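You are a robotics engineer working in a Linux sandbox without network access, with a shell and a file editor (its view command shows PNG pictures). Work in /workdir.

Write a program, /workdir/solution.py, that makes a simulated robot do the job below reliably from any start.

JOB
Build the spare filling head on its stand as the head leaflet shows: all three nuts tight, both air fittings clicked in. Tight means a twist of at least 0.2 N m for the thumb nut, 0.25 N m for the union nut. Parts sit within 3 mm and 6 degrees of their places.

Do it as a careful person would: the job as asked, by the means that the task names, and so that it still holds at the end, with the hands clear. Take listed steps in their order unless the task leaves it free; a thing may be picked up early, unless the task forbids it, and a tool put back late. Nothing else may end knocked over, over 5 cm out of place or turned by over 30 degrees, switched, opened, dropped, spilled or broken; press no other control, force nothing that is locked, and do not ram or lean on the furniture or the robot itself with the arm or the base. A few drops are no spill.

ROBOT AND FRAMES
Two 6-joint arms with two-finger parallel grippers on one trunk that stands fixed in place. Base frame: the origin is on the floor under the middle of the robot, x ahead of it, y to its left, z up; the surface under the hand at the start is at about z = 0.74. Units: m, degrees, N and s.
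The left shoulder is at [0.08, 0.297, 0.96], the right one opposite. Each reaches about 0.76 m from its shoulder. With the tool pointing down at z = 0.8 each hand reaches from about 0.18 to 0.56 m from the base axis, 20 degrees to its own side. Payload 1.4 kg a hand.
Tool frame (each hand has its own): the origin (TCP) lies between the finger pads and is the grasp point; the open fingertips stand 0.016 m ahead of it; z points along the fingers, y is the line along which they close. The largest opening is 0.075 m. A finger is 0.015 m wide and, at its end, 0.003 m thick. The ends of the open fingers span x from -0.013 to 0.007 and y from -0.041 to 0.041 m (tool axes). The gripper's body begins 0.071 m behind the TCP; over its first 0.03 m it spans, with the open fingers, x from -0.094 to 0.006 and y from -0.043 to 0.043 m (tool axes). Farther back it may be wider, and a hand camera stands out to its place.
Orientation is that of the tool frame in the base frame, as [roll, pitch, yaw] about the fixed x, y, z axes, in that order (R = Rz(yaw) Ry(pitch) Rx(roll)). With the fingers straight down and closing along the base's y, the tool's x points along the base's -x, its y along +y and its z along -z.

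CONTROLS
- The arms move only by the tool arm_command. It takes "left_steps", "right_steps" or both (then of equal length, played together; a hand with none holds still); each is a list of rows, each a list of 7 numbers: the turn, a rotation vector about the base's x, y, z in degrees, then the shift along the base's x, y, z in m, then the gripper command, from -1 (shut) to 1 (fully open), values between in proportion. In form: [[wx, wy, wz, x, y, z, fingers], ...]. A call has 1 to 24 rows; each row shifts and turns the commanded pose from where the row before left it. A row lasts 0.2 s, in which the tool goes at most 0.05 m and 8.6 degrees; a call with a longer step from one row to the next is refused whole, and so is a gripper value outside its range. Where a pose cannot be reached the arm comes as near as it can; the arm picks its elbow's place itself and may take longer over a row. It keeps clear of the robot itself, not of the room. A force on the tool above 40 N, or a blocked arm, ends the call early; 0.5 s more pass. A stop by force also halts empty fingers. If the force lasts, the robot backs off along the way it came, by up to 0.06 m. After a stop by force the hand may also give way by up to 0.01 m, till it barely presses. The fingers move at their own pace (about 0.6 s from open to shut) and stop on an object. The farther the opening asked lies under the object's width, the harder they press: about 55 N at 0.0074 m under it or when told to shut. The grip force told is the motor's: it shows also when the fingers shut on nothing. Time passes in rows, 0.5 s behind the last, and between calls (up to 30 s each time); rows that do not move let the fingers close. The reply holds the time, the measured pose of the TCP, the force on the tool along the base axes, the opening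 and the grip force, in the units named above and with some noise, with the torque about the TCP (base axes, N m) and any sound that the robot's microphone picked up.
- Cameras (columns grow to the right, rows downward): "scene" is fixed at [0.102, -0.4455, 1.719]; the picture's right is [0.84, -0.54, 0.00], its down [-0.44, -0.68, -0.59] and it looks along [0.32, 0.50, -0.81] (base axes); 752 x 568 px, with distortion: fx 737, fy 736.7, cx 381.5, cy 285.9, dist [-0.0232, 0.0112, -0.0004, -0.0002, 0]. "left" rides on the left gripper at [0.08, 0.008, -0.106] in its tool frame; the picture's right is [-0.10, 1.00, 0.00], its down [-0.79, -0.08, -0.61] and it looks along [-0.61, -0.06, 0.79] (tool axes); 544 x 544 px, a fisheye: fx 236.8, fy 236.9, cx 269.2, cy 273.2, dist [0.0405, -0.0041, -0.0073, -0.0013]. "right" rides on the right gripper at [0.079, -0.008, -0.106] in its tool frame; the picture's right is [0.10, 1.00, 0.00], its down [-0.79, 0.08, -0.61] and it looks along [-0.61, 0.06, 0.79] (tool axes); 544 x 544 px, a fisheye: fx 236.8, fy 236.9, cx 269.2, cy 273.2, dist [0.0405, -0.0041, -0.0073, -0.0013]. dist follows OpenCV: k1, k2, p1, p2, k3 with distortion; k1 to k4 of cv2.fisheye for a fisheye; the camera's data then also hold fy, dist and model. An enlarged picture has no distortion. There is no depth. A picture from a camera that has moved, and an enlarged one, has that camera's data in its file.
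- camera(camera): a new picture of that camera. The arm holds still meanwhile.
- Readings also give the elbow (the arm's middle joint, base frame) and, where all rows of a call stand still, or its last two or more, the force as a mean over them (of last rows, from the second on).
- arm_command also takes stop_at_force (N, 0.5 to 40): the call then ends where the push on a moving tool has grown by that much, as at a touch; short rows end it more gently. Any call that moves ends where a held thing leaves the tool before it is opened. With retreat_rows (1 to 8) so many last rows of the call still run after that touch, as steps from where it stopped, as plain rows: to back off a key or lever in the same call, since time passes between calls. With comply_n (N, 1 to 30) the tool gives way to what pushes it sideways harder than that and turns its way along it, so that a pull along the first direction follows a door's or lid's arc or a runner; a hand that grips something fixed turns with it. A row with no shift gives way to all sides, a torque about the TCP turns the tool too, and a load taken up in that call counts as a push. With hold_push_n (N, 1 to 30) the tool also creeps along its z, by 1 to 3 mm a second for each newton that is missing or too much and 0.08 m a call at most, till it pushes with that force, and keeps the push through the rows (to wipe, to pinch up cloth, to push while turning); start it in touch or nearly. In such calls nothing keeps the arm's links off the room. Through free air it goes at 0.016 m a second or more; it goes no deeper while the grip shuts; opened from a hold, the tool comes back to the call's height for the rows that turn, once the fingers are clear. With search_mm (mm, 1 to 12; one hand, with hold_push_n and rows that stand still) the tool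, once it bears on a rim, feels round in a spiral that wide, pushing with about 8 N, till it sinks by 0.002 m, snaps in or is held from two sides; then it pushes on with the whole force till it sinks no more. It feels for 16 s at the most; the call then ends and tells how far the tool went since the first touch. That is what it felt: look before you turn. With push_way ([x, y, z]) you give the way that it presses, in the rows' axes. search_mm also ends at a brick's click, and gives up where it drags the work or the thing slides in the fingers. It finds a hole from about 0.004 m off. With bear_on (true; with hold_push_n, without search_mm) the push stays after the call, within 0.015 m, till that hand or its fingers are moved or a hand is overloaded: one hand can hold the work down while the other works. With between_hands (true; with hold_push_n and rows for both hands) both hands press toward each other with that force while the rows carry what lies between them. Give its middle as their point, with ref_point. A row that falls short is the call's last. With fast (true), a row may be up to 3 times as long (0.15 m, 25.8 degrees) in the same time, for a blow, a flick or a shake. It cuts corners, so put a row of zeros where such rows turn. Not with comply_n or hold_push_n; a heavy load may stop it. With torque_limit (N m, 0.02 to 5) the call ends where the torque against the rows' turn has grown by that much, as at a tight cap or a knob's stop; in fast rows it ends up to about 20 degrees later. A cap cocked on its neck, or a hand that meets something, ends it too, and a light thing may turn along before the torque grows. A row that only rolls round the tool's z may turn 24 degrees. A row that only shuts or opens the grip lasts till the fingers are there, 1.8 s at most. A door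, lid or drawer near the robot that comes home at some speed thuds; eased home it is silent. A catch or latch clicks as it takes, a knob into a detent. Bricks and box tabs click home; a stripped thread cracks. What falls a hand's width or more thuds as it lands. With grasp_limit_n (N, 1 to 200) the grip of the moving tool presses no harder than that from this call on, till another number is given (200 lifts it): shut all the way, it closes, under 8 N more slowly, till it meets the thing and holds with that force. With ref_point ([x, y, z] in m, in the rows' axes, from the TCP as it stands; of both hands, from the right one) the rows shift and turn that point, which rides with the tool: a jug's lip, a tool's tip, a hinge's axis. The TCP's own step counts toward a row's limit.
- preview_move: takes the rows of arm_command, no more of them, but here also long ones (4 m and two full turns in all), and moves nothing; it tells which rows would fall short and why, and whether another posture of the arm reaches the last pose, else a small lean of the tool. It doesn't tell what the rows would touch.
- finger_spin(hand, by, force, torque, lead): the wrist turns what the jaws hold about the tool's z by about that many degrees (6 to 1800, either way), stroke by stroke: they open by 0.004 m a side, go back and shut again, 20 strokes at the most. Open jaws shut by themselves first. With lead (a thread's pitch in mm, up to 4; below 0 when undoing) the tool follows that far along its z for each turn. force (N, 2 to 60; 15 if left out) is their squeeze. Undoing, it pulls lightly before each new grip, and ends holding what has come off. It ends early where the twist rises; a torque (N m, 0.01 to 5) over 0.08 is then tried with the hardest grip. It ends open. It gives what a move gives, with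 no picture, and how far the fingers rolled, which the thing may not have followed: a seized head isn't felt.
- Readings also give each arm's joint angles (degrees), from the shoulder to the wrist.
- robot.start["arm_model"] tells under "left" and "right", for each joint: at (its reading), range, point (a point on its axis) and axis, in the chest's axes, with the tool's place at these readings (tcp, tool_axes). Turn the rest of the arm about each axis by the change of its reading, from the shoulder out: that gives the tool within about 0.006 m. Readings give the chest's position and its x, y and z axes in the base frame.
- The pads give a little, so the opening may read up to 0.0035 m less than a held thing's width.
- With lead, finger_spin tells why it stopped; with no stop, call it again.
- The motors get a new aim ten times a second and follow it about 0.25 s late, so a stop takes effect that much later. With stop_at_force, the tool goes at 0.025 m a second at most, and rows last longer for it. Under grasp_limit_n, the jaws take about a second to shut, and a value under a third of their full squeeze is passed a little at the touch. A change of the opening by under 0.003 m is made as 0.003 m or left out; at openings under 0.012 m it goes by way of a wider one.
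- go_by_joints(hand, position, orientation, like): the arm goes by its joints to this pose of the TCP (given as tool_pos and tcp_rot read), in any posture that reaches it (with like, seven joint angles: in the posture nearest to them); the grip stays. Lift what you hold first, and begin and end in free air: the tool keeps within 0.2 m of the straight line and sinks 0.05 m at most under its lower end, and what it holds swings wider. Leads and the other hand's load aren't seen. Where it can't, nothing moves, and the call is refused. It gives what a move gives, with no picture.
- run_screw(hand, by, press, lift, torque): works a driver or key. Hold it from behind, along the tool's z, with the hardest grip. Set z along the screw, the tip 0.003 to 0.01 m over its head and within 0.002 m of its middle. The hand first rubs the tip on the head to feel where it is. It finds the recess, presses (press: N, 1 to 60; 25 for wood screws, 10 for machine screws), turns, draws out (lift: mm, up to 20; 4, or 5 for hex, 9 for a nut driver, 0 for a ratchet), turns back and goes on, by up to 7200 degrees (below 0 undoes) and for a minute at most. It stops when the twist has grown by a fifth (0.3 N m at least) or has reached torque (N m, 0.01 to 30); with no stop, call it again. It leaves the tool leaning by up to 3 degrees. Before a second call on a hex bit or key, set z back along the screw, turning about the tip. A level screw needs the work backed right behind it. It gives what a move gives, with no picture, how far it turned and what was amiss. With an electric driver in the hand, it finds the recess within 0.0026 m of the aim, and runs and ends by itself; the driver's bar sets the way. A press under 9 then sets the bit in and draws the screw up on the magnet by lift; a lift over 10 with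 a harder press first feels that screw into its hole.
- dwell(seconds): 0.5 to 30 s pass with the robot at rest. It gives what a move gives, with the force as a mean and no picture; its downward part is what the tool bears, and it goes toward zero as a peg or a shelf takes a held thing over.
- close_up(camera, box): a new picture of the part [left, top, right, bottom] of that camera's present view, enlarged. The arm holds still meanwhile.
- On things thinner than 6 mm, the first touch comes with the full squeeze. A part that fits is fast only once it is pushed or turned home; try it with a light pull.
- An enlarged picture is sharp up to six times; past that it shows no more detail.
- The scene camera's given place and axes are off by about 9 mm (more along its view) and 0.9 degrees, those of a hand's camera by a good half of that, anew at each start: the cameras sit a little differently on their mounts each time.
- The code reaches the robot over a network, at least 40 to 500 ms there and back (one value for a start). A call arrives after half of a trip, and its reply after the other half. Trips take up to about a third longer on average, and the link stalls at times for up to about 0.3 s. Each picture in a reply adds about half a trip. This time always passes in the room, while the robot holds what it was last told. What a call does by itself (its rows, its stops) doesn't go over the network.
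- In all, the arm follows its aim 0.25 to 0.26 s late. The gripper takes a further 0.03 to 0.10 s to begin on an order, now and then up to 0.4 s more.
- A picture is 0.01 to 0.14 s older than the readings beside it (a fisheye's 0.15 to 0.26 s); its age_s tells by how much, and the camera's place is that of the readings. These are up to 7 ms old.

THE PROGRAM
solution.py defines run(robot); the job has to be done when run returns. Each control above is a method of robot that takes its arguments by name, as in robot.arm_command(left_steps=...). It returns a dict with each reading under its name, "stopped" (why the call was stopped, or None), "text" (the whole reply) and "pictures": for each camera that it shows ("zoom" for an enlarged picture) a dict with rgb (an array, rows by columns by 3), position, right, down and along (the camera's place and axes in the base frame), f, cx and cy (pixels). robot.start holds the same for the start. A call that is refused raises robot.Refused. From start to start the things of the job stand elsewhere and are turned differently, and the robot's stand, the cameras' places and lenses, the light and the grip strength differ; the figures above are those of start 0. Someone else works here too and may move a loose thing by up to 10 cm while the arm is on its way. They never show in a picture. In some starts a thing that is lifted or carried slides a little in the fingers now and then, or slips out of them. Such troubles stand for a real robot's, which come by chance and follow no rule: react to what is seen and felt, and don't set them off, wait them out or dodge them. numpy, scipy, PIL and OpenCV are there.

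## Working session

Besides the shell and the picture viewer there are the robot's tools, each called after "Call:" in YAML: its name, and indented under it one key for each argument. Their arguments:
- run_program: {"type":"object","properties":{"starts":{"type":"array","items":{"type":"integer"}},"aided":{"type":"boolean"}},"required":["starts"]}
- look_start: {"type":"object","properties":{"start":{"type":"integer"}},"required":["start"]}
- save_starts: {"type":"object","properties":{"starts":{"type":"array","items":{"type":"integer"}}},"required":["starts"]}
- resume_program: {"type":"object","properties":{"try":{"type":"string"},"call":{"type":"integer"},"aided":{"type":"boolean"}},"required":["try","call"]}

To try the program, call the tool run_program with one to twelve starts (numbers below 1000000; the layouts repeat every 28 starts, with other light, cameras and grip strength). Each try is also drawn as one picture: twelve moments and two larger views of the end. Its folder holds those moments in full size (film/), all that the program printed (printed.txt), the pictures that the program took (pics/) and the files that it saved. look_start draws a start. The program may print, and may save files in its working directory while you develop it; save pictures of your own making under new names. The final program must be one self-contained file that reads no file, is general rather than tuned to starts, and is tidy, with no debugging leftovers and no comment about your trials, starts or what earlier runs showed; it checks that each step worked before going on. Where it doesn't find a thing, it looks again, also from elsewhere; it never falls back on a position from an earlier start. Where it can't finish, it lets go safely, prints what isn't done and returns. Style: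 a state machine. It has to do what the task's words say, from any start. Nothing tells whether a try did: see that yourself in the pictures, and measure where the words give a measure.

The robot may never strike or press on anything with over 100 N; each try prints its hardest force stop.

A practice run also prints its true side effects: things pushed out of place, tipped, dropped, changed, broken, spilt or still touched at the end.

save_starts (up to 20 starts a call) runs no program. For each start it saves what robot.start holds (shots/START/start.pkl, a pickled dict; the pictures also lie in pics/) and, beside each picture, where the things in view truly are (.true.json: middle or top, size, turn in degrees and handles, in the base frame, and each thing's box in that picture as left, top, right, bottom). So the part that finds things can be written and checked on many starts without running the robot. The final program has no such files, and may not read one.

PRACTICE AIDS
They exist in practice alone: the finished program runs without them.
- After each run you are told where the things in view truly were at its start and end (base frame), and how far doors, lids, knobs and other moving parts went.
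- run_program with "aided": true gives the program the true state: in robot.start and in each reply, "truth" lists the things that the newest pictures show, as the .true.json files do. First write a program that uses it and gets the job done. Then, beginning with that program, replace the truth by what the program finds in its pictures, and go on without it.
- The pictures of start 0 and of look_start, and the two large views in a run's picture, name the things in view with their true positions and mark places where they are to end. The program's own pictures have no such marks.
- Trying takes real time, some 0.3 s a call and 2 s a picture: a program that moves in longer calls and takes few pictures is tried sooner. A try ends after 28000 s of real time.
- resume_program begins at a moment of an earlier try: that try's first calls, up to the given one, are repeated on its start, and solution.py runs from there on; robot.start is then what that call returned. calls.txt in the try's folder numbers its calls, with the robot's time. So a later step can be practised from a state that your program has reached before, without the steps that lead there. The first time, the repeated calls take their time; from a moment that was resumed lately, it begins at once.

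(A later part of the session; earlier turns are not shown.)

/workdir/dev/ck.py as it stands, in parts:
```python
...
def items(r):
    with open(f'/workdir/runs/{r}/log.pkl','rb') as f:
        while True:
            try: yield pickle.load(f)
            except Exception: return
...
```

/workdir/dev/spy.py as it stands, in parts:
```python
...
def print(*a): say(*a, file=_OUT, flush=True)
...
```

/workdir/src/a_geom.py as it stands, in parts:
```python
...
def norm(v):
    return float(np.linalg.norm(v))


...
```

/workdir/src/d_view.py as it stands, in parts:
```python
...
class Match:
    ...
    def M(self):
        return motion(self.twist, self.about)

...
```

```bash
cd /workdir && for r in 029_start1 029_start15 029_start16; do echo == $r; awk '/^REACH.*spring/{f=1} /^REACH.*cylinder/{if(f)exit} f' runs/$r/dev.txt | grep -v "^ *reg\|^CHOOSE call\|^CARRY call\|^CHECK call" | sed -E 's/ [lrs][^ ]* 0\.[0-9]+\/[0-9]+ [0-9.]+mm [0-9.]+°(\|[lrs][^ ]* 0\.[0-9]+\/[0-9]+ [0-9.]+mm [0-9.]+°)*//' | cut -c1-220 | head -48; done
```

```text
== 029_start1
REACH call 806 t 1362.3 cpu 126 valve spring left final cost 0.6 tilt 20
  eye_on #68 True sup 0.56 0.75/861 [ 1.92  0.07 -0.51] [ 0.01 -0.76 -1.17] true-est [-2.1  0.2  0.8] tilt 0 yaw 121 foot 0
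GRASP call 812 t 1375.7 cpu 128
   settle left True [-0.51 -0.46 -3.27] -> [-0.83 -0.17  0.24] [0.3  0.01 0.14] 7.0s
  eye_on #69 True sup 0.60 0.79/830 [-0.16  0.58  0.82] [  0.34   0.21 -12.69] true-est [-2.  -0.4 -0.1] tilt 0 yaw 121 foot 0
   settle left True [-0.94  0.37  1.07] -> [ 0.39 -0.52 -0.56] [ 0.32 -0.64  0.01] 2.6s
   fingers [  0 200] 23.6 56.3
INSERT call 826 t 1398.4 cpu 129
  measure #70 sup 0.53 0.67/1361 moved [ 0.83 -2.82  2.27] [-0.5  0.4 44.5] off [ 3.12 -2.43 54.42] [0.08 0.25 0.  ] true-est [ 0.2 -0.9 -0.3] tilt 1 yaw 167 foot 167
   settle left False [ 0.83 -1.17 -2.11] -> [0.53 2.76 4.83] [ 0.52 -0.03  0.07] 1.1s
  measure #71 sup 0.53 0.66/1346 moved [-1.11  0.71  0.15] [  0.31  -1.04 -57.93] off [-1.23 -1.52 22.28] [-0.47 -0.55 -0.  ] true-est [-0.2 -0.9 -0.1] tilt 1 yaw 167 foot 135
   settle left True [ 0.41  1.35 -2.45] -> [-0.12  0.35  1.58] [-0.04 -0.14 -0.02] 5.0s
  measure #72 sup 0.55 0.68/1334 moved [-0.65  0.17 -0.37] [ -1.19   0.02 -28.28] off [-0.15  0.43 24.96] [-1.04  0.4   0.  ] true-est [ 0.5 -1.  -0.8] tilt 0 yaw 167 foot 138
   press [1] [0.] F [-3.1, 2.1, 0.9] off [-1.02 -1.4  15.43] [-2.2  1.  -0. ] true-est [ 0.2 -1.4 -0.3] tilt 1 yaw 167 foot 129
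   settle left True [0.39 0.65 1.63] -> [-0.28 -0.14 -1.6 ] [-0.21 -0.38 -0.09] 3.0s
  measure #73 sup 0.51 0.62/755 moved [-0.13  0.63 -0.54] [  0.79  -0.55 -12.53] off [0.79 1.85 8.45] [ 1.01 -0.31  0.  ] true-est [-0.3 -0.9 -0.3] tilt 1 yaw 167 foot 122
   settle left True [-0.27 -0.89 -1.07] -> [-0.07 -0.13 -0.76] [-0.63  0.64  0.11] 7.3s
  measure #74 sup 0.50 0.61/760 moved [ 1.36 -0.72  0.37] [ 0.24  0.09 -4.64] off [1.95 0.41 8.51] [ 0.82 -0.61  0.  ] true-est [ 0.6 -1.5 -0.4] tilt 1 yaw 167 foot 122
   settle left False [-1.43  0.56 -1.13] -> [-0.24  0.16 -1.77] [-0.41 -0.17 -0.01] 15.3s
  measure #75 sup 0.49 0.59/713 moved [-0.58 -0.17 -1.74] [0.79 0.63 7.8 ] off [0.   0.78 7.41] [ 1.13  0.9  -0.  ] true-est [ 0.2 -0.9  1.7] tilt 1 yaw 167 foot 123
   press [0.5] [0.] F [-2.6, 1.7, 1.3] off [-0.91 -0.68  1.11] [ 0.33  1.32 -0.  ] true-est [ 0.  -0.6  2. ] tilt 1 yaw 167 foot 117
RELEASE call 874 t 1466.1 cpu 153
   fingers [0.04] 35.7 0.1
CHECK: the valve spring is 1.6 mm and 1 degrees off
  checked #76 valve spring sup 0.55 0.65/529 off [-0.87 -1.31  0.17] [-0.72  0.63 -0.  ] true-est [ 0.1 -1.2 -0. ] tilt 0 yaw 167 foot 114
REACH call 880 t 1470.6 cpu 159 valve spring left final cost 2.3 tilt 20
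  eye_on #77 True sup 0.68 0.70/372 [ 0.26  0.13 -0.31] [-0.18 -0.31 -0.76] true-est [-0.1 -1.3  0.3] tilt 0 yaw 167 foot 114
GRASP call 884 t 1478.5 cpu 161
   settle left True [ 0.27 -0.67 -1.75] -> [0.83 0.05 0.2 ] [-0.12  0.14 -0.03] 1.0s
  eye_on #78 True sup 0.68 0.71/315 [-0.29  0.43 -0.28] [0.23 0.06 2.96] true-est [ 0.2 -1.7  0.6] tilt 0 yaw 167 foot 114
   settle left True [ 0.54  0.43 -0.08] -> [ 0.54  0.43 -0.08] [ 0.09  0.16 -0.03] 0.0s
   fingers [  0 200] 39.4 55.7
GRASP: the fingers are 39 mm apart on the valve spring
RECOVER call 889 t 1488.4 cpu 163
   fingers [0.04] 42.5 0.1
SURVEY call 893 t 1502.7 cpu 163
  found 9 gripper 62 [-139, 67, 40] | cylinder 76 [7, -75, 24] | eye 71 [-210, -181, 23] | nut 56 [149, -82, 17] | spring 38 [-408, -257, 12][0.01, 1.0, 0.0] | fitting 65 [221, -33, 8][0.87, 0.49, -0.02] | fitting 59 [-2
REACH call 948 t 1555.0 cpu 188 valve spring left final cost 2.8 tilt 70
  eye_on #79 False sup 0.09 0.06/856 [-1.94 -2.8  -0.62] [ 1.61 17.14 -0.03] true-est [442.7 255.1 114.6] tilt 0 yaw 167 foot 114
REACH: the valve spring is not where it seemed to be
RECOVER call 955 t 1585.0 cpu 192
SURVEY call 957 t 1597.1 cpu 192
  found 9 gripper 62 [-139, 67, 40] | cylinder 76 [7, -75, 24] | eye 70 [-210, -182, 23] | nut 57 [149, -82, 17] | fitting 65 [221, -33, 8][0.86, 0.51, -0.02] | fitting 58 [-268, 100, 7][0.6, -0.8, -0.02] MISSING ['valve
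  found 18  MISSING ['valve spring']
SEEK call 1063 t 1713.9 cpu 237
SEEK: the valve spring is not on the bench
  checked #80 valve spring sup 0.58 0.68/368 off [-0.58 -1.36 -0.  ] [-0.68  0.26 -0.  ] true-est [ 0.9 -1.1  0.2] tilt 0 yaw 167 foot 114
== 029_start15
REACH call 840 t 1383.0 cpu 103 valve spring right final cost 1.1 tilt 45
  eye_on #73 True sup 0.62 0.71/735 [-3.21  3.89 -2.2 ] [-0.13 -0.86  1.09] true-est [ 2.3 -1.1  2.4] tilt 0 yaw 46 foot 0
GRASP call 844 t 1389.4 cpu 106
   settle right True [ 0.67 -5.09 -8.31] -> [ 0.48 -0.35  0.11] [-0.69  0.01  0.12] 1.8s
  eye_on #74 True sup 0.63 0.73/691 [ 0.95 -0.68 -0.73] [-0.73  0.18  2.15] true-est [ 1.3 -0.4  3.2] tilt 0 yaw 46 foot 0
   settle right True [ 1.47 -0.86 -0.62] -> [ 0.35  0.55 -0.79] [-0.83  0.21  0.21] 7.4s
   fingers [  0 200] 23.6 52.8
INSERT call 857 t 1412.7 cpu 107
  measure #75 sup 0.64 0.75/1088 moved [0.98 0.84 0.28] [0.43 0.95 0.18] off [ 1.46 -1.78 29.12] [-1.09  0.   -0.  ] true-est [-0.1 -0.4  0. ] tilt 1 yaw 53 foot 143
   settle right True [-1.85  2.38 -2.18] -> [-0.15  0.12  0.24] [-0.28  0.21  0.32] 6.3s
  measure #76 sup 0.62 0.73/1091 moved [-0.65 -0.16  0.94] [ 0.12  0.04 -1.8 ] off [-0.9   0.35 27.65] [ 0.39 -0.19 -0.  ] true-est [ 0.3 -0.2 -0.5] tilt 1 yaw 52 foot 141
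   press [1] [0.] F [-2.8, -2.0, 0.1] off [ 0.59 -2.45 11.46] [-1.16 -1.22  0.  ] true-est [-0.   0.3  0.7] tilt 1 yaw 52 foot 126
   settle right True [-1.08  3.18 -4.04] -> [ 0.39 -0.17 -0.87] [-0.    0.11 -0.04] 1.8s
  measure #77 sup 0.59 0.72/551 moved [-1.05 -0.76  1.96] [-0.05  0.08 11.53] off [-1.94  0.13 10.26] [-0.03 -0.04  0.  ] true-est [ 0.3 -0.  -2.1] tilt 0 yaw 52 foot 122
   settle right True [ 1.46  0.61 -2.83] -> [-0.19 -0.28 -0.02] [ 0.05 -0.47 -0.16] 7.7s
  measure #78 sup 0.60 0.73/442 moved [ 0.2  -0.11  0.03] [-0.16  0.19  8.41] off [-0.13  0.86  7.46] [-0.29  0.63 -0.  ] true-est [ 0.3 -0.8 -2.3] tilt 1 yaw 53 foot 119
   press [0.5] [0.] F [-2.4, -0.6, 0.9] off [ 0.44 -0.42  1.3 ] [-0.87  0.26 -0.  ] true-est [-0.2  0.3 -1.1] tilt 0 yaw 53 foot 114
RELEASE call 877 t 1438.8 cpu 117
   fingers [0.04] 25.3 0.1
CHECK: the valve spring is 26.5 mm and 2 degrees off
  checked #79 valve spring sup 0.41 0.52/399 off [-0.11 -0.08 26.51] [-2.15  0.97  0.  ] true-est [  0.2  -2.3 -17.3] tilt 1 yaw 53 foot 122
REACH call 882 t 1447.4 cpu 123 valve spring right final cost 0.5 tilt 30
  eye_on #80 True sup 0.30 0.40/605 [ 1.13 -5.47 -7.64] [0.76 1.24 3.92] true-est [ -2.9   2.2 -18.7] tilt 1 yaw 51 foot 113
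GRASP call 888 t 1466.0 cpu 126
   settle right True [1.24 0.3  1.73] -> [0.95 0.67 0.4 ] [0.24 0.5  0.01] 3.0s
  eye_on #81 True sup 0.35 0.44/643 [-1.98  0.03 -5.31] [ 0.87  0.58 12.43] true-est [ -0.9   2.1 -13.4] tilt 1 yaw 51 foot 113
   settle right True [-0.97  0.61 -4.91] -> [ 0.09 -0.1  -0.6 ] [0.49 0.36 0.3 ] 4.3s
   fingers [  0 200] 8.7 52.9
GRASP: the fingers are 9 mm apart on the valve spring
RECOVER call 896 t 1481.9 cpu 129
   fingers [0.04] 42.8 0.1
SURVEY call 900 t 1495.9 cpu 129
  found 9 cylinder 79 [298, -44, 24] | eye 66 [-237, 83, 23] | gripper 64 [509, -168, 40] | nut 60 [381, -82, 17] | spring 42 [295, -144, 12][-1.0, 0.03, 0.0] | fitting 64 [-375, -27, 8][-0.96, 0.28, -0.02] | fitting 51 
REACH call 953 t 1544.1 cpu 153 valve spring left final cost 5.5 tilt 40
  eye_on #82 False sup 0.09 0.32/684 [3.8  1.04 0.38] [-28.17   2.01   1.4 ] true-est [-260.   142.   114.6] tilt 1 yaw 51 foot 113
REACH: the valve spring is not where it seemed to be
RECOVER call 957 t 1562.6 cpu 157
SURVEY call 961 t 1583.4 cpu 157
  found 9 cylinder 79 [299, -44, 24] | eye 68 [-237, 83, 23] | gripper 64 [509, -168, 40] | nut 61 [381, -82, 17] | fitting 62 [-375, -28, 8][-0.96, 0.28, -0.02] | fitting 51 [-48, -231, 7][0.44, 0.9, -0.02] MISSING ['va
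  found 18  MISSING ['valve spring']
SEEK call 1068 t 1708.4 cpu 197
SEEK: the valve spring is not on the bench
  checked #83 valve spring sup 0.54 0.64/477 off [-0.17 -1.03 -0.15] [ 0.46 -0.71  0.  ] true-est [ 0.6 -0.8  0.3] tilt 1 yaw 51 foot 113
== 029_start16
REACH call 894 t 1534.2 cpu 135 valve spring left final cost 0.8 tilt 35
  eye_on #81 True sup 0.55 0.70/606 [2.98 0.38 2.09] [ 0.58 -0.5  -6.63] true-est [-3.1 -1.1 -1.8] tilt 0 yaw -141 foot 0
GRASP call 900 t 1547.5 cpu 137
   settle left True [ 0.08  0.41 -2.26] -> [0.09 0.04 0.57] [-0.27  0.21 -0.14] 1.1s
  eye_on #82 True sup 0.65 0.78/827 [ 0.22 -0.69  0.82] [-0.74  0.14 -5.  ] true-est [-3.3 -0.4 -2.7] tilt 0 yaw -141 foot 0
   settle left True [ 0.34 -0.47  1.39] -> [-0.14  0.1   0.81] [-0.63  0.6  -0.04] 6.0s
   fingers [  0 200] 23.6 58.3
INSERT call 911 t 1569.0 cpu 139
  measure #83 sup 0.56 0.72/1227 moved [ 0.39 -2.73  0.69] [ -0.79   0.01 -12.47] off [ 0.71 -4.72 44.19] [-1.04  0.43  0.  ] true-est [ 0.1 -0.5 -1. ] tilt 0 yaw -123 foot 157
   settle left True [ 1.15 -0.57 -0.97] -> [-0.33  0.17 -0.82] [ 0.13  0.25 -0.09] 1.1s
  measure #84 sup 0.54 0.68/1200 moved [-0.6   1.24  0.52] [-0.09 -0.46 -5.83] off [ 0.09  1.54 28.32] [-0.27 -0.69 -0.  ] true-est [-0.  -1.6 -0.2] tilt 1 yaw -123 foot 142
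   settle left True [ 0.23 -0.92 -1.37] -> [-0.25  0.31  0.91] [-0.17 -0.45  0.3 ] 14.8s
  measure #85 sup 0.53 0.66/1196 moved [ 0.57 -0.23 -0.11] [ 0.2   0.28 -1.5 ] off [ 1.08  0.13 25.92] [0.38 0.72 0.  ] true-est [ 0.7 -1.  -0.8] tilt 1 yaw -123 foot 139
   settle left True [-0.74  0.51  1.02] -> [ 0.11 -0.08  0.55] [0.28 0.66 0.12] 9.7s
  measure #86 sup 0.54 0.67/1220 moved [-1.75  0.56 -0.23] [ 0.31 -0.17 -7.83] off [-1.49  1.32 26.18] [-0.06 -0.81 -0.  ] true-est [ 0.6 -1.3 -0. ] tilt 1 yaw -123 foot 139
   settle left True [ 1.82 -0.68  0.77] -> [-0.07  0.43  0.8 ] [-0.21  0.28  0.5 ] 13.4s
  measure #87 sup 0.53 0.68/1217 moved [ 0.22 -0.02  0.11] [-0.14  0.18 -3.81] off [ 0.59  0.17 26.25] [ 0.05 -0.11 -0.  ] true-est [ 0.3 -1.1 -0.1] tilt 1 yaw -124 foot 139
   press [1] [0.] F [-4.0, 3.0, -1.0] off [-1.23 -1.91 10.33] [-1.47  0.68  0.  ] true-est [ 1.  -1.4  0.8] tilt 1 yaw -124 foot 125
   settle left True [ 1.63  2.68 -2.91] -> [ 0.14 -0.27 -0.39] [ 0.7  -0.12  0.39] 6.5s
  measure #88 sup 0.52 0.63/662 moved [ 1.49 -0.8  -0.16] [-0.27  0.8   2.78] off [1.58 0.17 7.66] [-1.    0.88 -0.  ] true-est [ 0.1 -1.4 -0.5] tilt 0 yaw -125 foot 121
   settle left True [-1.17  0.61 -0.24] -> [0.33 0.15 0.3 ] [ 0.23 -0.56 -0.2 ] 11.1s
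  measure #89 sup 0.54 0.66/594 moved [-1.02  0.71 -0.14] [ 0.37 -0.38 -6.92] off [-0.86  1.44  6.98] [ 0.19  0.18 -0.  ] true-est [-0.3 -1.4 -0.8] tilt 1 yaw -124 foot 120
   settle left True [ 1.27 -0.65  0.45] -> [0.48 0.11 0.69] [0.02 0.13 0.03] 5.4s
  measure #90 sup 0.51 0.63/508 moved [ 0.1  -0.3  -2.09] [ -1.55  -0.09 -23.27] off [-0.02  0.03  4.64] [-1.59  0.12 -0.  ] true-est [-0.1 -0.4  1.5] tilt 1 yaw -124 foot 120
   press [0.5] [0.] F [-1.5, 0.8, 2.6] off [-0.31 -0.65  0.41] [-1.98  0.33  0.  ] true-est [ 0.2 -0.8  2.8] tilt 0 yaw -124 foot 117
RELEASE call 973 t 1660.4 cpu 172
   fingers [0.04] 35.6 0.1
CHECK: the valve spring is 1.8 mm and 2 degrees off
  checked #91 valve spring sup 0.56 0.65/500 off [-1.61 -0.77  0.06] [-1.72  1.02  0.  ] true-est [ 0.3 -0.6  0.1] tilt 0 yaw -126 foot 114
REACH call 979 t 1664.5 cpu 177 valve spring left final cost 2.9T tilt 35
  eye_on #92 True sup 0.61 0.70/238 [-0.71  0.5   0.91] [0.46 0.15 8.72] true-est [ 1.  -1.1 -0.8] tilt 0 yaw -126 foot 114
GRASP call 983 t 1672.8 cpu 179
   settle left True [ -1.36  -0.38 -20.23] -> [ 0.61  0.26 -0.4 ] [-0.12  0.11  0.04] 5.0s
   settle left True [  0.61   0.26 -12.4 ] -> [0.81 0.1  0.86] [-0.05  0.19 -0.21] 2.1s
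   settle left False [-0.58 -0.52 -2.93] -> [-0.62 -0.64 -2.03] [-0.52  0.39  0.08] 8.6s
  eye_on blind
   settle left False [-0.62 -0.64 -2.03] -> [-0.07 -0.79 -1.96] [-0.63  0.23 -0.1 ] 9.0s
   fingers [  0 200] 23.6 57.9
INSERT call 1006 t 1707.5 cpu 179
  measure #93 sup 0.54 0.68/1315 moved [-0.29  0.47 -1.18] [  0.77  -1.   -10.22] off [-0.   -0.95 40.2 ] [ 0.11 -0.79  0.  ] true-est [ 0.1 -0.  -0. ] tilt 1 yaw -111 foot 153
   settle left False [ 0.75 -0.22 -2.68] -> [ 0.09  0.59 -1.16] [-0.17  0.25  0.32] 10.9s
  measure #94 sup 0.52 0.65/1293 moved [ 0.67 -0.41  0.01] [ 0.14 -0.06 25.75] off [ 0.84 -0.43 28.14] [ 0.41 -0.18 -0.  ] true-est [ 0.1 -0.5  0. ] tilt 1 yaw -111 foot 141
   settle left True [-0.52  1.04 -1.19] -> [0.41 0.01 0.66] [-0.65 -0.02 -0.17] 9.9s
  measure #95 sup 0.53 0.66/1284 moved [0.11 0.09 0.25] [ 0.19 -0.38 29.58] off [ 0.02  0.73 26.55] [0.83 0.02 0.  ] true-est [ 0.9 -0.5 -0.4] tilt 1 yaw -111 foot 140
   press [1] [0.] F [-1.0, 0.4, 1.3] off [-0.92 -1.15 12.64] [-0.44  0.77  0.  ] true-est [0.7 0.1 0.5] tilt 1 yaw -111 foot 127
   settle left True [ 1.31  1.89 -5.21] -> [-0.18 -0.06 -0.31] [-0.17 -0.52  0.21] 2.9s
  measure #96 sup 0.51 0.63/726 moved [-0.57 -0.21 -0.42] [-0.93  0.19  7.53] off [-0.04  0.37  7.32] [-0.84  0.66 -0.  ] true-est [ 0.8 -0.5 -0.2] tilt 1 yaw -111 foot 121
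   press [0.5] [0.] F [-2.8, 2.1, 0.6] off [-0.93 -0.92 -0.77] [-1.61  0.98  0.  ] true-est [ 0.6 -0.4  0.9] tilt 1 yaw -111 foot 113
```

```bash
cd /workdir && cat dev/final.py; cat src/c_models.py | sed -n 1,58p; cat src/c_robot.py
```

```text
import sys,re,glob,numpy as np
for d in sorted(sum((glob.glob(f'/workdir/runs/{n}_start*') for n in sys.argv[1:]),[])):
    out=[]
    for l in open(d+'/dev.txt'):
        m=re.match(r'  checked #\d+ ([a-z ]+) sup \S+ (\S+)/\d+ off \[(.*?)\] \[(.*?)\](?: true-est \[(.*?)\] tilt (\S+))?',l)
        if m:
            o=np.array(m.group(3).split(),float); e=np.array((m.group(5) or '0 0 0').split(),float)
            if np.linalg.norm(e)>20: e*=0
            t=o+e; out.append('%s %.0f:%.1f/%.1f(%.1f)'%(m.group(1).split()[-1][:4],float(m.group(2))*100,np.hypot(*t[:2]),t[2],o[2]))
    print(d.split('/')[-1],' '.join(out))


# --------------------------------------------------------------------------
# The bench and the parts (mm). World axes: the origin is on the table under
# the middle of the stand, x runs along it to the valve's end, z is up.
# --------------------------------------------------------------------------

NOTHING, BEIGE, GREY, SLATE, STEEL, LIGHT, WHITE, BLACK, NAVY, BLUE, RED, OCHRE, YELLOW, BROWN, DARK, PRINT = range(16)
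POST_X, VALVE_X, WINDOW_X, EYE_X = 115, 35, -36, -80


def rod(radius, bottom, top, paint, at=(0, 0)):
    return Lathe([(0, bottom, paint), (radius, bottom), (radius, top), (0, top)], at)


def ring(inner, outer, height, paint):
    return Lathe([(inner, 0, paint), (outer, 0), (outer, height), (inner, height)])


def box(xs, ys, zs):
    return list(itertools.product(xs, ys, zs))


def fitting(spigot, collar, paint):
    return Shape(Lathe([(0, 0, STEEL), (spigot - 1, 0), (spigot, 1), (spigot, 9), (collar, 9), (collar, 13.5),
                        (collar - 0.7, 13.5, paint), (collar - 0.7, 28.5, STEEL), (collar - 0.6, 31),
                        (2, 31, DARK), (2, 20), (0, 20)]))


TABLE = Shape(Slab(np.array([[1300, 430], [-428, 430], [-428, -269.5], [1300, -269.5]]), 0, 0, BEIGE))
STAND = Shape(Slab(rectangle(279.5, 100, 8), 0, 8, GREY),
              Slab(rectangle(93.5, 68, 4, (VALVE_X, 0)), 8, 13, BLACK, [rectangle(81.7, 56, 0, (VALVE_X, 0))]),
              Slab(rectangle(70, 16, 0, (-59.6, -35.6)), 8.2, 8.2, YELLOW),
              *[rod(4.5, 8, 10.5, STEEL, (x, y)) for x in (-128, 128) for y in (-38, 38)])
POST = Shape(Lathe([(0, 8, STEEL), (14.2, 8), (14.2, 12), (9.9, 12), (9.9, 78), (3.95, 78), (3.95, 113),
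                    (2.8, 114.2), (0, 114.2)]))
HOLDER = Shape(Slab(rectangle(130, 240, 6), 0, 22, SLATE, [rectangle(33, 29, 0, (30, 0))],
                    [(-35, 85, 11.2), (35, 85, 9), (-35, -85, 6.3), (35, -85, 4.3), (-40, 0, 3.3)]))
REST = Shape(*[Slab(rectangle(7, 60, 0, (x, 0)), 0, 8, LIGHT) for x in (-12, 12)], Slab(rectangle(17, 10), 0, 4, LIGHT))
LEAFLET_EDGES = Shape(Wire([(-210.5, 0, 2), (210.5, 0, 2), (210.5, 151, 263), (-210.5, 151, 263), (-210.5, 0, 2)]))
LEAFLET = Shape(Hull(box((-211, 211), (0, 6), (0,)) + box((-211, 211), (152, 156), (263,)), PRINT),
                Hull(box((-211, 211), (2, 200), (0, 2)), NOTHING))
SURROUNDINGS = Shape(Hull(box((-428, 1300), (-269.5, 430), (-300, -0.2)), NOTHING),
                     Hull(box((-1400, -470), (-38, 450), (-700, 1300)), NOTHING),
                     Hull(box((560, 1000), (-200, 420), (0, 120)), NOTHING),
                     Hull(box((-1400, 1400), (428, 500), (-700, 1300)), NOTHING))

BUFFER = Shape(ring(4.5, 11, 12, BLACK))
DISH = Shape(Slab(rectangle(80, 54, 5), 0, 18, NAVY, [rectangle(76.4, 50.4, 3.2)]),
             Hull(box((-38.2, 38.2), (-25.2, 25.2), (0, 2)), NAVY))
PLATE = Shape(Slab(rectangle(260, 60, 5), 0, 10, LIGHT, [rectangle(33, 29, 0, (WINDOW_X, 0))],
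                   [(POST_X, 0, 4.5), (-POST_X, 0, 4.5), (EYE_X, 0, 6.3), (VALVE_X, 0, 24.9)]),
              *[rod(2.3, 10, 16.7, STEEL, (VALVE_X + x, 0)) for x in (-32, 32)])
THUMB_NUT = Shape(Lathe([(4.2, 0, OCHRE), (7.5, 0), (7.5, 7.4), (12.9, 7.4), (12.9, 19.9), (4.2, 19.9, DARK)]))
VALVE_BODY = Shape(Lathe([(11.3, 0, STEEL), (23, 0), (24.4, 1.5), (24.4, 54.5), (28, 54.5), (28, 58.3), (24.4, 58.3),
                          (24.4, 78.8), (21, 78.8, DARK), (21, 4), (11.3, 4)]),
                   *[Slab(rectangle(14, 22.2, 0, (side * 31.4, 0)), 54.5, 62.5, STEEL, [], [(side * 32.2, 0, 3)])
                     for side in (-1, 1)])


# --------------------------------------------------------------------------
# The robot's own shape (tool axes, mm)
# --------------------------------------------------------------------------

def finger_section(z):
    """At height z: the finger's far edge in x, and its thickness."""
    heights = [-72, -58, -44, -30, -11, 12, 16]
    return np.interp(z, heights, [-95, -95, -63, -48, -30, -9.5, -5.5]), np.interp(z, heights, [30, 30, 21, 15.5, 7.6, 3.5, 3])


def finger_shape(side):
    def rim(z):
        far, thick = finger_section(z)
        return box((far - 1.2, 7.5), (-0.3 * side, (thick + 1) * side), (z + 1.2 * (z > 15),))
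    return Shape(*[Hull(sum(map(rim, heights), []), DARK) for heights in ((16, -11), (-11, -44), (-44, -58, -72))])


def finger_balls():
    """Points on a finger, each with the distance that it should keep."""
    points = []
    for z in (16, 11, 5, -2, -11, -21, -32, -45, -58):
        far, thick = finger_section(z)
        for x in np.linspace(far, 6, 2 + int((6 - far) / (11 - z / 5))):
            points += [(x, y, z, 2.5 - z / 30) for y in np.linspace(0, thick, 2 + int(thick / 16))]
    return np.array(points) * MM


def balls(radius, a, b=None):
    """Rows of a centre and a radius that fill the way from a to b."""
    count = 1 if b is None else 2 + int(norm(np.subtract(a, b)) / radius)
    return np.hstack([np.linspace(a, a if b is None else b, count), np.full((count, 1), radius)]) * MM


FINGERS = {side: finger_shape(side) for side in (1, -1)}
FINGER_LINES = ([(6, 0.2, 15.7), (6, 2.2, 15.7)], [(5.5, 3.15, 14), (5.5, 7.55, -11), (5.5, 22.8, -48)],
                [(5, 0.1, 16), (-4, 0.1, 16)], [(-9.2, 0.1, 12), (-18.2, 0.1, 1.4), (-47.5, 2.2, -30)])
FINGER_EDGES = {side: Shape(Wire(*[np.array(line) * (1, side, 1) for line in FINGER_LINES])) for side in (1, -1)}
FINGER_BALLS = finger_balls()
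PAD = np.array([0, 0, 11.5]) * MM
PALM = Shape(Hull(box((-97, 8), (-47, 47), (-70, -98)), DARK), rod(32, -200, -98, DARK, (-44, 0)))
CAMERA = Shape(Hull(box((-16, 76), (-14, 14), (-116, -132)), DARK), Hull(box((70, 108), (-24, 24), (-102, -140)), DARK))
UPPER_ARM = Shape(Hull(box((-42, 42), (-48, 48), (-45, 305)), LIGHT))
FOREARM = Shape(Hull(box((-35, 35), (-42, 42), (-35, 35)) + box((20, 80), (-42, 42), (25, 95)), DARK),
                Hull(box((60, 282), (-42, 42), (25, 95)), LIGHT))
WRIST = Shape(Hull(box((0, 108), (-40, 40), (-36, 104)), DARK))
HAND_BALLS = np.vstack([balls(14, (x, -34, -84), (x, 34, -84)) for x in (-84, -64, -44, -24, -4)]
                       + [balls(31, (-44, 0, -110), (-44, 0, -185)), balls(18, (-82, 0, -105)),
                          balls(10, (0, 0, -125), (70, 0, -123)), balls(17, (89, -9, -121), (89, 9, -121))])
TRUNK = Shape(Hull(box((-60, 164), (-460, 460), (835, 890)), DARK), *[rod(48, 890, 1000, DARK, (65, y)) for y in (-298, 298)])
LINK_BALLS = [balls(48, (0, 0, 200), (0, 0, 264)), balls(42, (40, 0, 55), (245, 0, 60)), balls(38, (74, 0, 0), (74, 0, 72))]


def arm_bodies(frames, opening, with_camera=True):
    """The bodies of an arm with these link frames, as they hide things in pictures."""
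    T = frames[-1]
    fingers = [Body(shape, T @ pose(EY * side * opening / 2)) for side, shape in FINGERS.items()]
    links = [Body(shape, frame) for shape, frame in zip((UPPER_ARM, FOREARM, WRIST, PALM), frames)]
    return fingers + links + [Body(CAMERA, T)] * with_camera


def both_fingers(opening):
    one = FINGER_BALLS + [0, opening / 2, 0, 0]
    return np.vstack([one, one * [1, -1, 1, 1]])


def arm_balls(frames, opening, load=()):
    """Centres and radii of balls that hold an arm and its margins, for stacks of link frames."""
    hand = np.vstack([both_fingers(opening), HAND_BALLS + [0, 0, 0, 4 * MM], *load])
    groups = [link + [0, 0, 0, 10 * MM] for link in LINK_BALLS] + [hand]
    return (np.concatenate([apply_each(frame, group[:, :3]) for frame, group in zip(frames, groups)], 1),
            np.concatenate([group[:, 3] for group in groups]))
```

```bash
cd /workdir && cat > dev/bias.py <<'EOF'
import sys,re,glob,numpy as np,collections
np.set_printoptions(precision=2,suppress=True)
D=collections.defaultdict(list); M=collections.defaultdict(list)
for d in sorted(sum((glob.glob(f'/workdir/runs/{n}_start*') for n in sys.argv[1:]),[])):
    cur=None
    for l in open(d+'/dev.txt'):
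        m=re.match(r'REACH call \d+ t \S+ cpu \d+ ([a-z ]+) (left|right)',l)
        if m: cur=m.group(1)
        m=re.match(r'  (checked|measure) #\d+ .* off \[(.*?)\] \[(.*?)\] true-est \[(.*?)\] tilt (\S+)',l)
        if m:
            o=np.array(m.group(2).split(),float); e=np.array(m.group(4).split(),float)
            if np.linalg.norm(e)<4: (D if m.group(1)=='checked' else M)[cur].append(np.r_[o,e])
for k,v in D.items():
    v=np.array(v); w=np.array(M[k]); print('%-18s n=%2d off'%(k,len(v)),v[:,:3].mean(0),'t-e',v[:,3:].mean(0),'sd',v[:,3:].std(0),'| held t-e',w[:,3:].mean(0),w[:,3:].std(0))
EOF
python dev/bias.py 028 029
```

```text
buffer             n=32 off [ 0.05  0.04 -0.13] t-e [0.26 0.03 0.14] sd [0.27 0.37 0.19] | held t-e [ 0.32 -0.08 -0.48] [0.54 0.47 0.36]
drip dish          n=16 off [-0.1 -0.5  0.1] t-e [ 0.24 -0.   -0.1 ] sd [0.35 0.32 0.33] | held t-e [-0.2  -0.67 -0.19] [0.83 0.58 0.55]
carrier plate      n=16 off [-0.02  0.36 -0.2 ] t-e [ 0.33  0.09 -0.15] sd [0.34 0.31 0.19] | held t-e [ 0.3   0.17 -0.15] [0.38 0.32 0.34]
thumb nut          n=64 off [-0.2   0.35  3.49] t-e [ 0.2  -0.33  0.06] sd [0.24 0.67 0.34] | held t-e [ 0.33 -0.49 -0.14] [0.44 0.92 0.43]
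valve body         n=16 off [ 0.06 -1.02 -0.13] t-e [ 0.31 -0.   -0.57] sd [0.36 0.43 0.32] | held t-e [ 0.32 -0.49 -0.67] [0.38 0.44 0.47]
nozzle liner       n=16 off [ 0.06 -0.54 -0.48] t-e [ 0.45 -0.21 -0.01] sd [0.62 1.18 0.29] | held t-e [ 0.58 -0.53 -0.17] [0.39 0.59 0.4 ]
valve stem         n=15 off [-0.21 -0.75  0.2 ] t-e [ 0.39 -0.07  0.29] sd [0.57 0.34 0.27] | held t-e [ 0.44 -0.53  0.34] [0.4  0.51 0.44]
valve gasket       n=19 off [-0.04 -0.15  1.38] t-e [ 0.46 -0.51 -0.03] sd [0.35 0.35 0.66] | held t-e [ 0.48 -0.62 -0.24] [0.4  0.47 0.36]
valve spring       n=15 off [-0.03 -0.27 -0.17] t-e [ 0.51 -0.73  0.34] sd [0.4  0.29 0.2 ] | held t-e [ 0.4  -0.66 -0.14] [0.42 0.43 0.62]
air cylinder       n=13 off [ 0.09  0.   -0.24] t-e [ 0.38 -0.77  0.25] sd [0.38 0.46 0.25] | held t-e [ 0.5  -0.53 -0.24] [0.37 0.5  0.4 ]
union nut          n=30 off [0.1  0.07 2.96] t-e [ 0.42 -0.29 -0.09] sd [0.52 0.57 0.47] | held t-e [ 0.57 -0.45 -0.2 ] [0.48 0.58 0.46]
photo eye          n=12 off [ 0.26 -0.24 -0.06] t-e [0.21 0.15 0.12] sd [0.4  0.28 0.2 ] | held t-e [ 0.31 -0.09 -0.38] [0.42 0.37 0.4 ]
cap gripper        n=12 off [-0.54  0.73  0.29] t-e [ 0.49 -0.48  0.01] sd [0.71 0.27 0.2 ] | held t-e [ 0.21 -0.43 -0.47] [0.51 0.41 0.41]
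black air fitting  n=12 off [-0.04  0.07  0.29] t-e [ 0.32  0.03 -0.59] sd [0.58 0.7  0.31] | held t-e [ 0.31 -0.29 -0.31] [0.45 0.43 0.3 ]
blue air fitting   n=11 off [-0.29  0.25 -0.06] t-e [ 0.42 -0.51 -0.73] sd [0.69 0.85 0.36] | held t-e [ 0.63 -0.64 -0.13] [0.79 1.13 0.48]
```

```bash
cd /workdir && for r in 029_start10 029_start4; do grep "found" runs/$r/dev.txt | sed -n 2,4p | cut -c1-520; done; cat src/i_find.py
```

```text
  found 9 gripper 65 [-265, 223, 40] | cylinder 71 [301, 46, 24] | nut 61 [181, -189, 17] | gasket 81 [35, -1, 127] | eye 57 [-117, 100, 23] | spring 58 [362, -107, 13] | fitting 44 [-223, 84, 8][-0.75, 0.66, -0.02] | fitting 52 [-33, -77, 7][0.71, 0.7, -0.02] MISSING []
  found 9 gripper 66 [-265, 223, 40] | cylinder 66 [300, 46, 24] | nut 58 [181, -189, 17] | gasket 76 [35, -1, 127] | eye 56 [-117, 100, 23] | spring 57 [363, -108, 13] | fitting 45 [-223, 84, 8][-0.76, 0.65, -0.02] | fitting 51 [-33, -77, 7][0.72, 0.7, -0.02] MISSING []
  found 9 gripper 64 [-265, 223, 40] | cylinder 71 [300, 46, 24] | nut 60 [181, -189, 17] | gasket 79 [35, -1, 127] | eye 57 [-118, 100, 23] | spring 59 [362, -107, 13] | fitting 46 [-223, 84, 8][-0.76, 0.65, -0.02] | fitting 51 [-33, -77, 7][0.72, 0.7, -0.02] MISSING []
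  found 9 gripper 65 [-386, 35, 40] | cylinder 70 [344, 177, 24] | gasket 91 [291, -159, 10] | eye 68 [-127, 119, 23] | body 61 [94, -92, 39] | liner 92 [314, -66, 51] | stem 58 [-157, -34, 49] | nut 59 [198, 2, 17] | spring 60 [322, 47, 13] | nut 60 [96, 78, 10] | fitting 54 [-164, 68, 8][0.99, -0.11, -0.02] | fitting 57 [-305, 128, 7][-1.0, -0.03, -0.02] MISSING []
  found 9 gripper 67 [-386, 35, 40] | cylinder 73 [344, 177, 24] | eye 67 [-127, 119, 23] | nut 58 [198, 2, 17] | gasket 79 [35, 0, 127] | spring 60 [321, 46, 13] | fitting 57 [-164, 68, 8][0.99, -0.1, -0.02] | fitting 59 [-305, 128, 7][-1.0, -0.06, -0.02] MISSING []
  found 9 gripper 67 [-386, 35, 40] | cylinder 72 [343, 177, 24] | eye 64 [-127, 119, 23] | nut 58 [198, 2, 17] | gasket 81 [35, 0, 127] | spring 61 [322, 47, 13] | fitting 57 [-164, 68, 8][1.0, -0.09, -0.02] | fitting 60 [-305, 128, 7][-1.0, -0.06, -0.02] MISSING []


# --------------------------------------------------------------------------
# Finding the loose parts, however they lie
# --------------------------------------------------------------------------

class Chart:
    """The views from one place, projected from there onto the table's plane."""
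    STEP, CORNER, SIZE = 1.25 * MM, (-560 * MM, -320 * MM), (976, 592)

    def __init__(self, views, bodies):
        self.eye = views[0].eye.astype(np.float32)
        points = self.points()
        self.cover, self.paint = np.zeros(points.shape[:2], np.float32), np.zeros(points.shape[:2], np.uint8)
        self.add([*bodies, *views[0].screens])
        tone, detail = None, np.zeros(points.shape[:2], np.float32)
        for view in views:
            pixels = view.pixels(points).astype(np.float32)
            down, right = np.gradient(pixels, axis=(0, 1))
            fine = np.sqrt(abs(right[..., 0] * down[..., 1] - right[..., 1] * down[..., 0])) * view.lens.covers(pixels, 4)
            layer = sample(view.tone, cv2.resize(pixels, self.SIZE))
            tone, better = layer if tone is None else tone, fine > detail
            if better.any():
                layer += np.median((tone[::2, ::2] - layer[::2, ::2])[better][::7], 0)
                cv2.copyTo(layer, cv2.resize(better.astype(np.uint8), self.SIZE), tone)
            detail = np.maximum(detail, fine)
        self.weight = np.clip(cv2.erode(detail, np.ones((3, 3))) - 0.7, 0, 1)
        bare = (self.paint == BEIGE) & (self.weight > 0)
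        self.codes = PALETTE.codes(tone - np.median(tone[::2, ::2][bare | ~bare.any()], 0))
        self.edges = [cv2.GaussianBlur(edge_field(tone, shrink), (0, 0), 0.6) for shrink in (1, 2)]

    def points(self):
        """The table's points under every second pixel."""
        xs, ys = (low + (np.arange(0, size, 2) + 0.5) * self.STEP for low, size in zip(self.CORNER, self.SIZE))
        return np.stack([*np.meshgrid(xs, ys), np.zeros((len(ys), len(xs)))], -1)

    def add(self, bodies):
        """Notes what these bodies hide, and the paint that they show."""
        rays = unit(self.points() - self.eye)
        depth, paint, _ = (found.reshape(self.cover.shape) for found in cast(bodies, self.eye, rays.reshape(-1, 3)))
        height = self.eye[2] + depth * rays[..., 2]
        first = height > self.cover - 0.1 * MM
        self.cover[first], self.paint[first] = height[first], paint[first]

    def locate(self, x, y, z):
        """For some points: their pixels, their indices in the whole and in the halved chart, and how well they are seen."""
        stretch = self.eye[2] / np.maximum(self.eye[2] - z, 0.02)
        pixels = [np.clip((eye - low + (along - eye) * stretch) / self.STEP, 0, size - 1)
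                  for along, eye, low, size in zip((x, y), self.eye, self.CORNER, self.SIZE)]
        columns, rows = ((along + 0.5).astype(np.int32) for along in pixels)
        cells = (rows >> 1) * self.cover.shape[1] + (columns >> 1)
        return pixels, rows * self.SIZE[0] + columns, cells, self.weight.take(cells) * (self.cover.take(cells) < z + 3 * MM)

    def paints_agree(self, points, paints):
        _, spots, cells, weight = self.locate(*points)
        return PALETTE.evidence(self.codes.take(spots), paints, self.paint.take(cells)), weight

    def edges_agree(self, points, along, rough):
        pixels, _, _, weight = self.locate(*points)
        x, y = (along[k] * (points[2] - self.eye[2]) - (points[k] - self.eye[k]) * along[2] for k in (0, 1))
        field = cv2.remap(self.edges[rough], *[(p + 0.5) / (1 + rough) - 0.5 for p in pixels], cv2.INTER_LINEAR)
        return (field[..., 0] * (y * y - x * x) - field[..., 1] * 2 * x * y) / (x * x + y * y + 1e-12), weight


class Template:
    """Edge and paint samples of a kind of part, as seen from all round."""
    COUNT = 64

    def __init__(self, kind):
        self.kind, shape = kind, kind.shape
        share = (np.arange(120 if kind.folds else 18) + 0.5) / (120 if kind.folds else 18)
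        polar, turn = (np.arccos(1 - 2 * share), np.arange(120) * 2.39996) if kind.folds else (share * math.pi, 0)
        self.looks = np.stack([np.sin(polar) * np.cos(turn), np.sin(polar) * np.sin(turn), np.cos(polar)], 1)
        edges, spots, paints = [], [], []
        for look in self.looks:
            eye = shape.middle + 0.45 * look
            rows = shape.edges(eye, shape.radius / 12)
            rows = rows[in_sight(rows[:, :3], eye, [Body(shape, pose())])]
            length = np.linalg.norm(np.cross(rows[:, 3:], look), axis=1).cumsum()
            edges.append(rows[np.searchsorted(length, np.linspace(0, length[-1], self.COUNT, endpoint=False))].T)
            rays = unit(RANDOM.uniform(shape.low, shape.high, (12 * self.COUNT, 3)) - eye)
            depth, paint = shape.cast(eye, rays)
            met = np.resize(np.flatnonzero(np.isfinite(depth)), self.COUNT)
            spots.append((eye + rays[met] * depth[met, None]).T)
            paints.append(paint[met])
        self.edges, self.spots, self.paints = np.float32(edges), np.float32(spots), np.array(paints)
        self.paint = np.bincount(self.paints.ravel(), np.where(np.isin(self.paints, (STEEL, DARK)), 1, 3).ravel()).argmax()

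    def agreement(self, chart, poses, rough):
        """For each pose, the sums of how well edges and paints agree with a chart, and of their weights."""
        some = slice(None, None, 3 if rough else 1)
        look = np.einsum("pij,pi->pj", poses[:, :3, :3], chart.eye - poses[:, :3, 3]) - self.kind.shape.middle
        if not self.kind.folds:
            poses = poses @ hinge(2, np.arctan2(look[:, 1], look[:, 0]))
            look[:, 0] = np.hypot(look[:, 0], look[:, 1])
        nearest = (look @ self.looks.T).argmax(1)
        R, shift, rows = np.float32(poses[:, :3, :3]), np.float32(poses[:, :3, 3:]), self.edges[nearest, :, some]
        points, along, spots = (np.ascontiguousarray(array.swapaxes(0, 1)) for array in (
            R @ rows[:, :3] + shift, R @ rows[:, 3:], R @ self.spots[nearest, :, some] + shift))
        edge, edge_weight = chart.edges_agree(points, along, rough)
        paint, paint_weight = chart.paints_agree(spots, self.paints[nearest, some])
        return np.stack([edge * edge_weight, paint * paint_weight, edge_weight, paint_weight]).mean(2)

    def marks(self, charts, poses, rough=False):
        """For each pose: how well edges agree, how well paints agree, and in how many charts' worth it shows."""
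        sums, middles = np.zeros((4, len(poses))), apply_each(poses, self.kind.shape.middle[None])[:, 0]
        weights = np.array([chart.weight.take(chart.locate(*middles.T)[2]) for chart in charts])
        for chart, weight in zip(charts, weights):
            near = np.flatnonzero(weight > 0.2)
            for batch in np.array_split(near, 1 + len(near) // 1000) if len(near) else ():
                sums[:, batch] += self.agreement(chart, poses[batch], rough)
        return np.vstack([sums[:2] / (0.8 * sums[2:] + 0.17 * weights.sum(0) + 0.25), sums[2]])

    def scores(self, charts, poses, rough=False):
        return np.array([1, 0.4, 0]) @ self.marks(charts, poses, rough)


class Finder:
    """Searches charts for the parts whose places are unknown."""
    SURE, LIKELY, LEAST = 0.62, 0.5, 0.38

    def __init__(self, world):
        self.world, self.template = world, functools.cache(Template)
        self.charts, self.refuted, self.former = [], [], []

    def chart(self, views):
        self.charts.append(Chart(views, [self.world.surroundings, self.world.leaflet, *self.world.fixed()]))

    def levels(self, cells):
        """Heights of the known surfaces over some cells: under the carrier plate's level, and on it."""
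        eye = EZ * 100
        rays = unit(cells - eye)
        for floor, roof in ((-MM, 0.05), (0.095, 0.105)):
            bodies = [body for body in self.world.bodies() if body.shape in SHELVES and body.middle[2] < roof]
            height = eye[2] + cast(bodies, eye, rays.reshape(-1, 3))[0].reshape(rays.shape[:-1]) * rays[..., 2]
            yield np.where((floor < height) & (height < roof), height, -1)

    def places(self, step, paint, height, around):
        """Points on the known surfaces near which the charts show this paint at this height."""
        cells, places = self.world.grid(step), []
        for level in self.levels(cells):
            points, shown, seen = cells + EZ * level[..., None], 0, 0
            for chart in self.charts:
                evidence, weight = chart.paints_agree(np.moveaxis(points + EZ * height, -1, 0), paint)
                shown, seen = shown + weight * (evidence > 0.15), seen + weight
            near = ndimage.maximum_filter(shown > 0.45 * seen + 0.1, 1 + 2 * int(around / step))
            places.append(points[near & (level > -1)])
        return np.vstack(places)

    def seeds(self, kind, rest):
        """The most promising poses of a kind of part that rests in this way, from a coarse grid."""
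        step, upright, template = max(3 * MM, kind.shape.radius / 14), abs(rest[2, 2]) > 0.99, self.template(kind)
        size, poses, scores = np.ptp(apply(rest, kind.points), axis=0), [], []
        places = self.places(step, template.paint, 0.8 * size[2], size[:2].min() / (2 if upright else 4))
        period = 360 / (kind.folds or 360) if upright else 360
        for turn in np.arange(0, period, 15 if kind.shape.radius < 0.1 else 10):
            tried = np.tile(hinge(2, turn * DEG) @ rest, (len(places), 1, 1))
            tried[:, :3, 3] += places
            score = template.scores(self.charts, tried, True)
            best = np.argsort(-score)[:60]
            poses, scores = poses + list(tried[best]), scores + list(score[best])
        poses, scores, chosen = np.reshape(poses, (-1, 4, 4)), np.array(scores), []
        while len(chosen) < 16 and np.isfinite(scores).any():
            chosen.append(scores.argmax())
            scores[kind.apart(poses, poses[chosen[-1]]) < 2.5 * step] = -np.inf
        return poses[chosen]

    def climb(self, kind, poses, size, free):
        """Improves poses by random steps of about this size: along the table, or in all ways if free."""
        template, count = self.template(kind), 16
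        scale = np.array([1, 1, 0.6 * free, *np.array([free, free, 1]) * 1.3 / kind.shape.radius])
        for share in np.geomspace(size, 0.4 * MM, 14 if free else 9):
            steps = RANDOM.normal(size=(len(poses) * count, 6)) * scale * share
            steps[::count] = 0
            tried = np.repeat(poses, count, 0)
            middles = apply_each(tried, kind.shape.middle[None])[:, 0] + steps[:, :3]
            tried[:, :3, :3] = Rotation.from_rotvec(steps[:, 3:]).as_matrix() @ tried[:, :3, :3]
            tried[:, :3, 3] = middles - tried[:, :3, :3] @ kind.shape.middle
            if free:
                tried[:, 2, 3] = np.maximum(tried[:, 2, 3], -(tried[:, 2, :3] @ kind.points.T).min(1))
            scores = template.scores(self.charts, tried).reshape(-1, count)
            poses = tried[np.arange(len(poses)) * count + scores.argmax(1)]
        order = np.argsort(-scores.max(1))
        return poses[order], scores.max(1)[order]

    def best(self, kind, seeds):
        """The pose near these seeds that agrees best with the charts and is not within anything, and its score."""
        if not len(seeds):
            return None, 0
        poses, scores = self.climb(kind, seeds, max(2.5 * MM, kind.shape.radius / 14), False)
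        leaning, gains = self.climb(kind, poses[:8], 2.5 * MM, True)
        poses, scores = np.concatenate([poses, leaning]), np.concatenate([scores, gains - 0.06])

        def near(hints):
            return sum(kind.apart(poses, T) < 8 * MM for hinted, T in hints if hinted is kind)

        scores[poses[:, 2, 2] < -0.9] *= 0.9
        scores += np.clip(0.45 - scores, 0, 0.2) * near(self.former) - 0.08 * near(self.refuted)
        scores -= near([(twin.kind, twin.T) for twin in self.world.loose()])
        for index in np.argsort(-scores):
            points = apply(poses[index], kind.points)
            if clearance(points[None], np.zeros(len(points)), self.world.bodies(), MM)[0] > -3 * MM:
                return poses[index], scores[index]
        return None, 0

    def accept(self, part, T):
        part.T = T
        for chart in self.charts:
            chart.add([part])

    def search(self):
        """Places the missing parts, the plain cases and the large parts first."""
        parts = sorted(self.world.parts, key=lambda part: -part.shape.radius)
        for thorough, part in itertools.product((False, True), parts):
            kind, upset = part.kind, any(twin.handled for twin in parts if twin.kind is part.kind)
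            if part.T is None and (thorough or not (upset or kind.click or self.template(kind).paint == STEEL)):
                seeds = [*self.seeds(kind, kind.rests[0]), *[T for hinted, T in self.former if hinted is kind]]
                T, score = self.best(kind, np.array(seeds))
                if thorough and (upset or score < self.LIKELY):
                    T, score = self.best(kind, np.array(seeds + [T for rest in kind.rests[1:] for T in self.seeds(kind, rest)]))
                if score > (self.LEAST if thorough else self.SURE):
                    self.accept(part, T)

    def gone(self, views):
        """The loose parts whose places these views show well, and empty."""
        self.charts, gone = [], []
        for view in views:
            self.chart([view])
        charts = self.charts
        for part in self.world.loose():
            points = apply(part.T, part.kind.points)
            self.charts = [chart for chart in charts if chart.locate(*points.T)[3].mean() > 0.45
                           and in_sight(points, chart.eye, [p for p in self.world.loose() if p is not part]).mean() > 0.8]
            if self.charts and self.climb(part.kind, part.T[None], 2 * MM, False)[1][0] < 0.1:
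                gone.append(part)
        self.charts = []
        return gone
```

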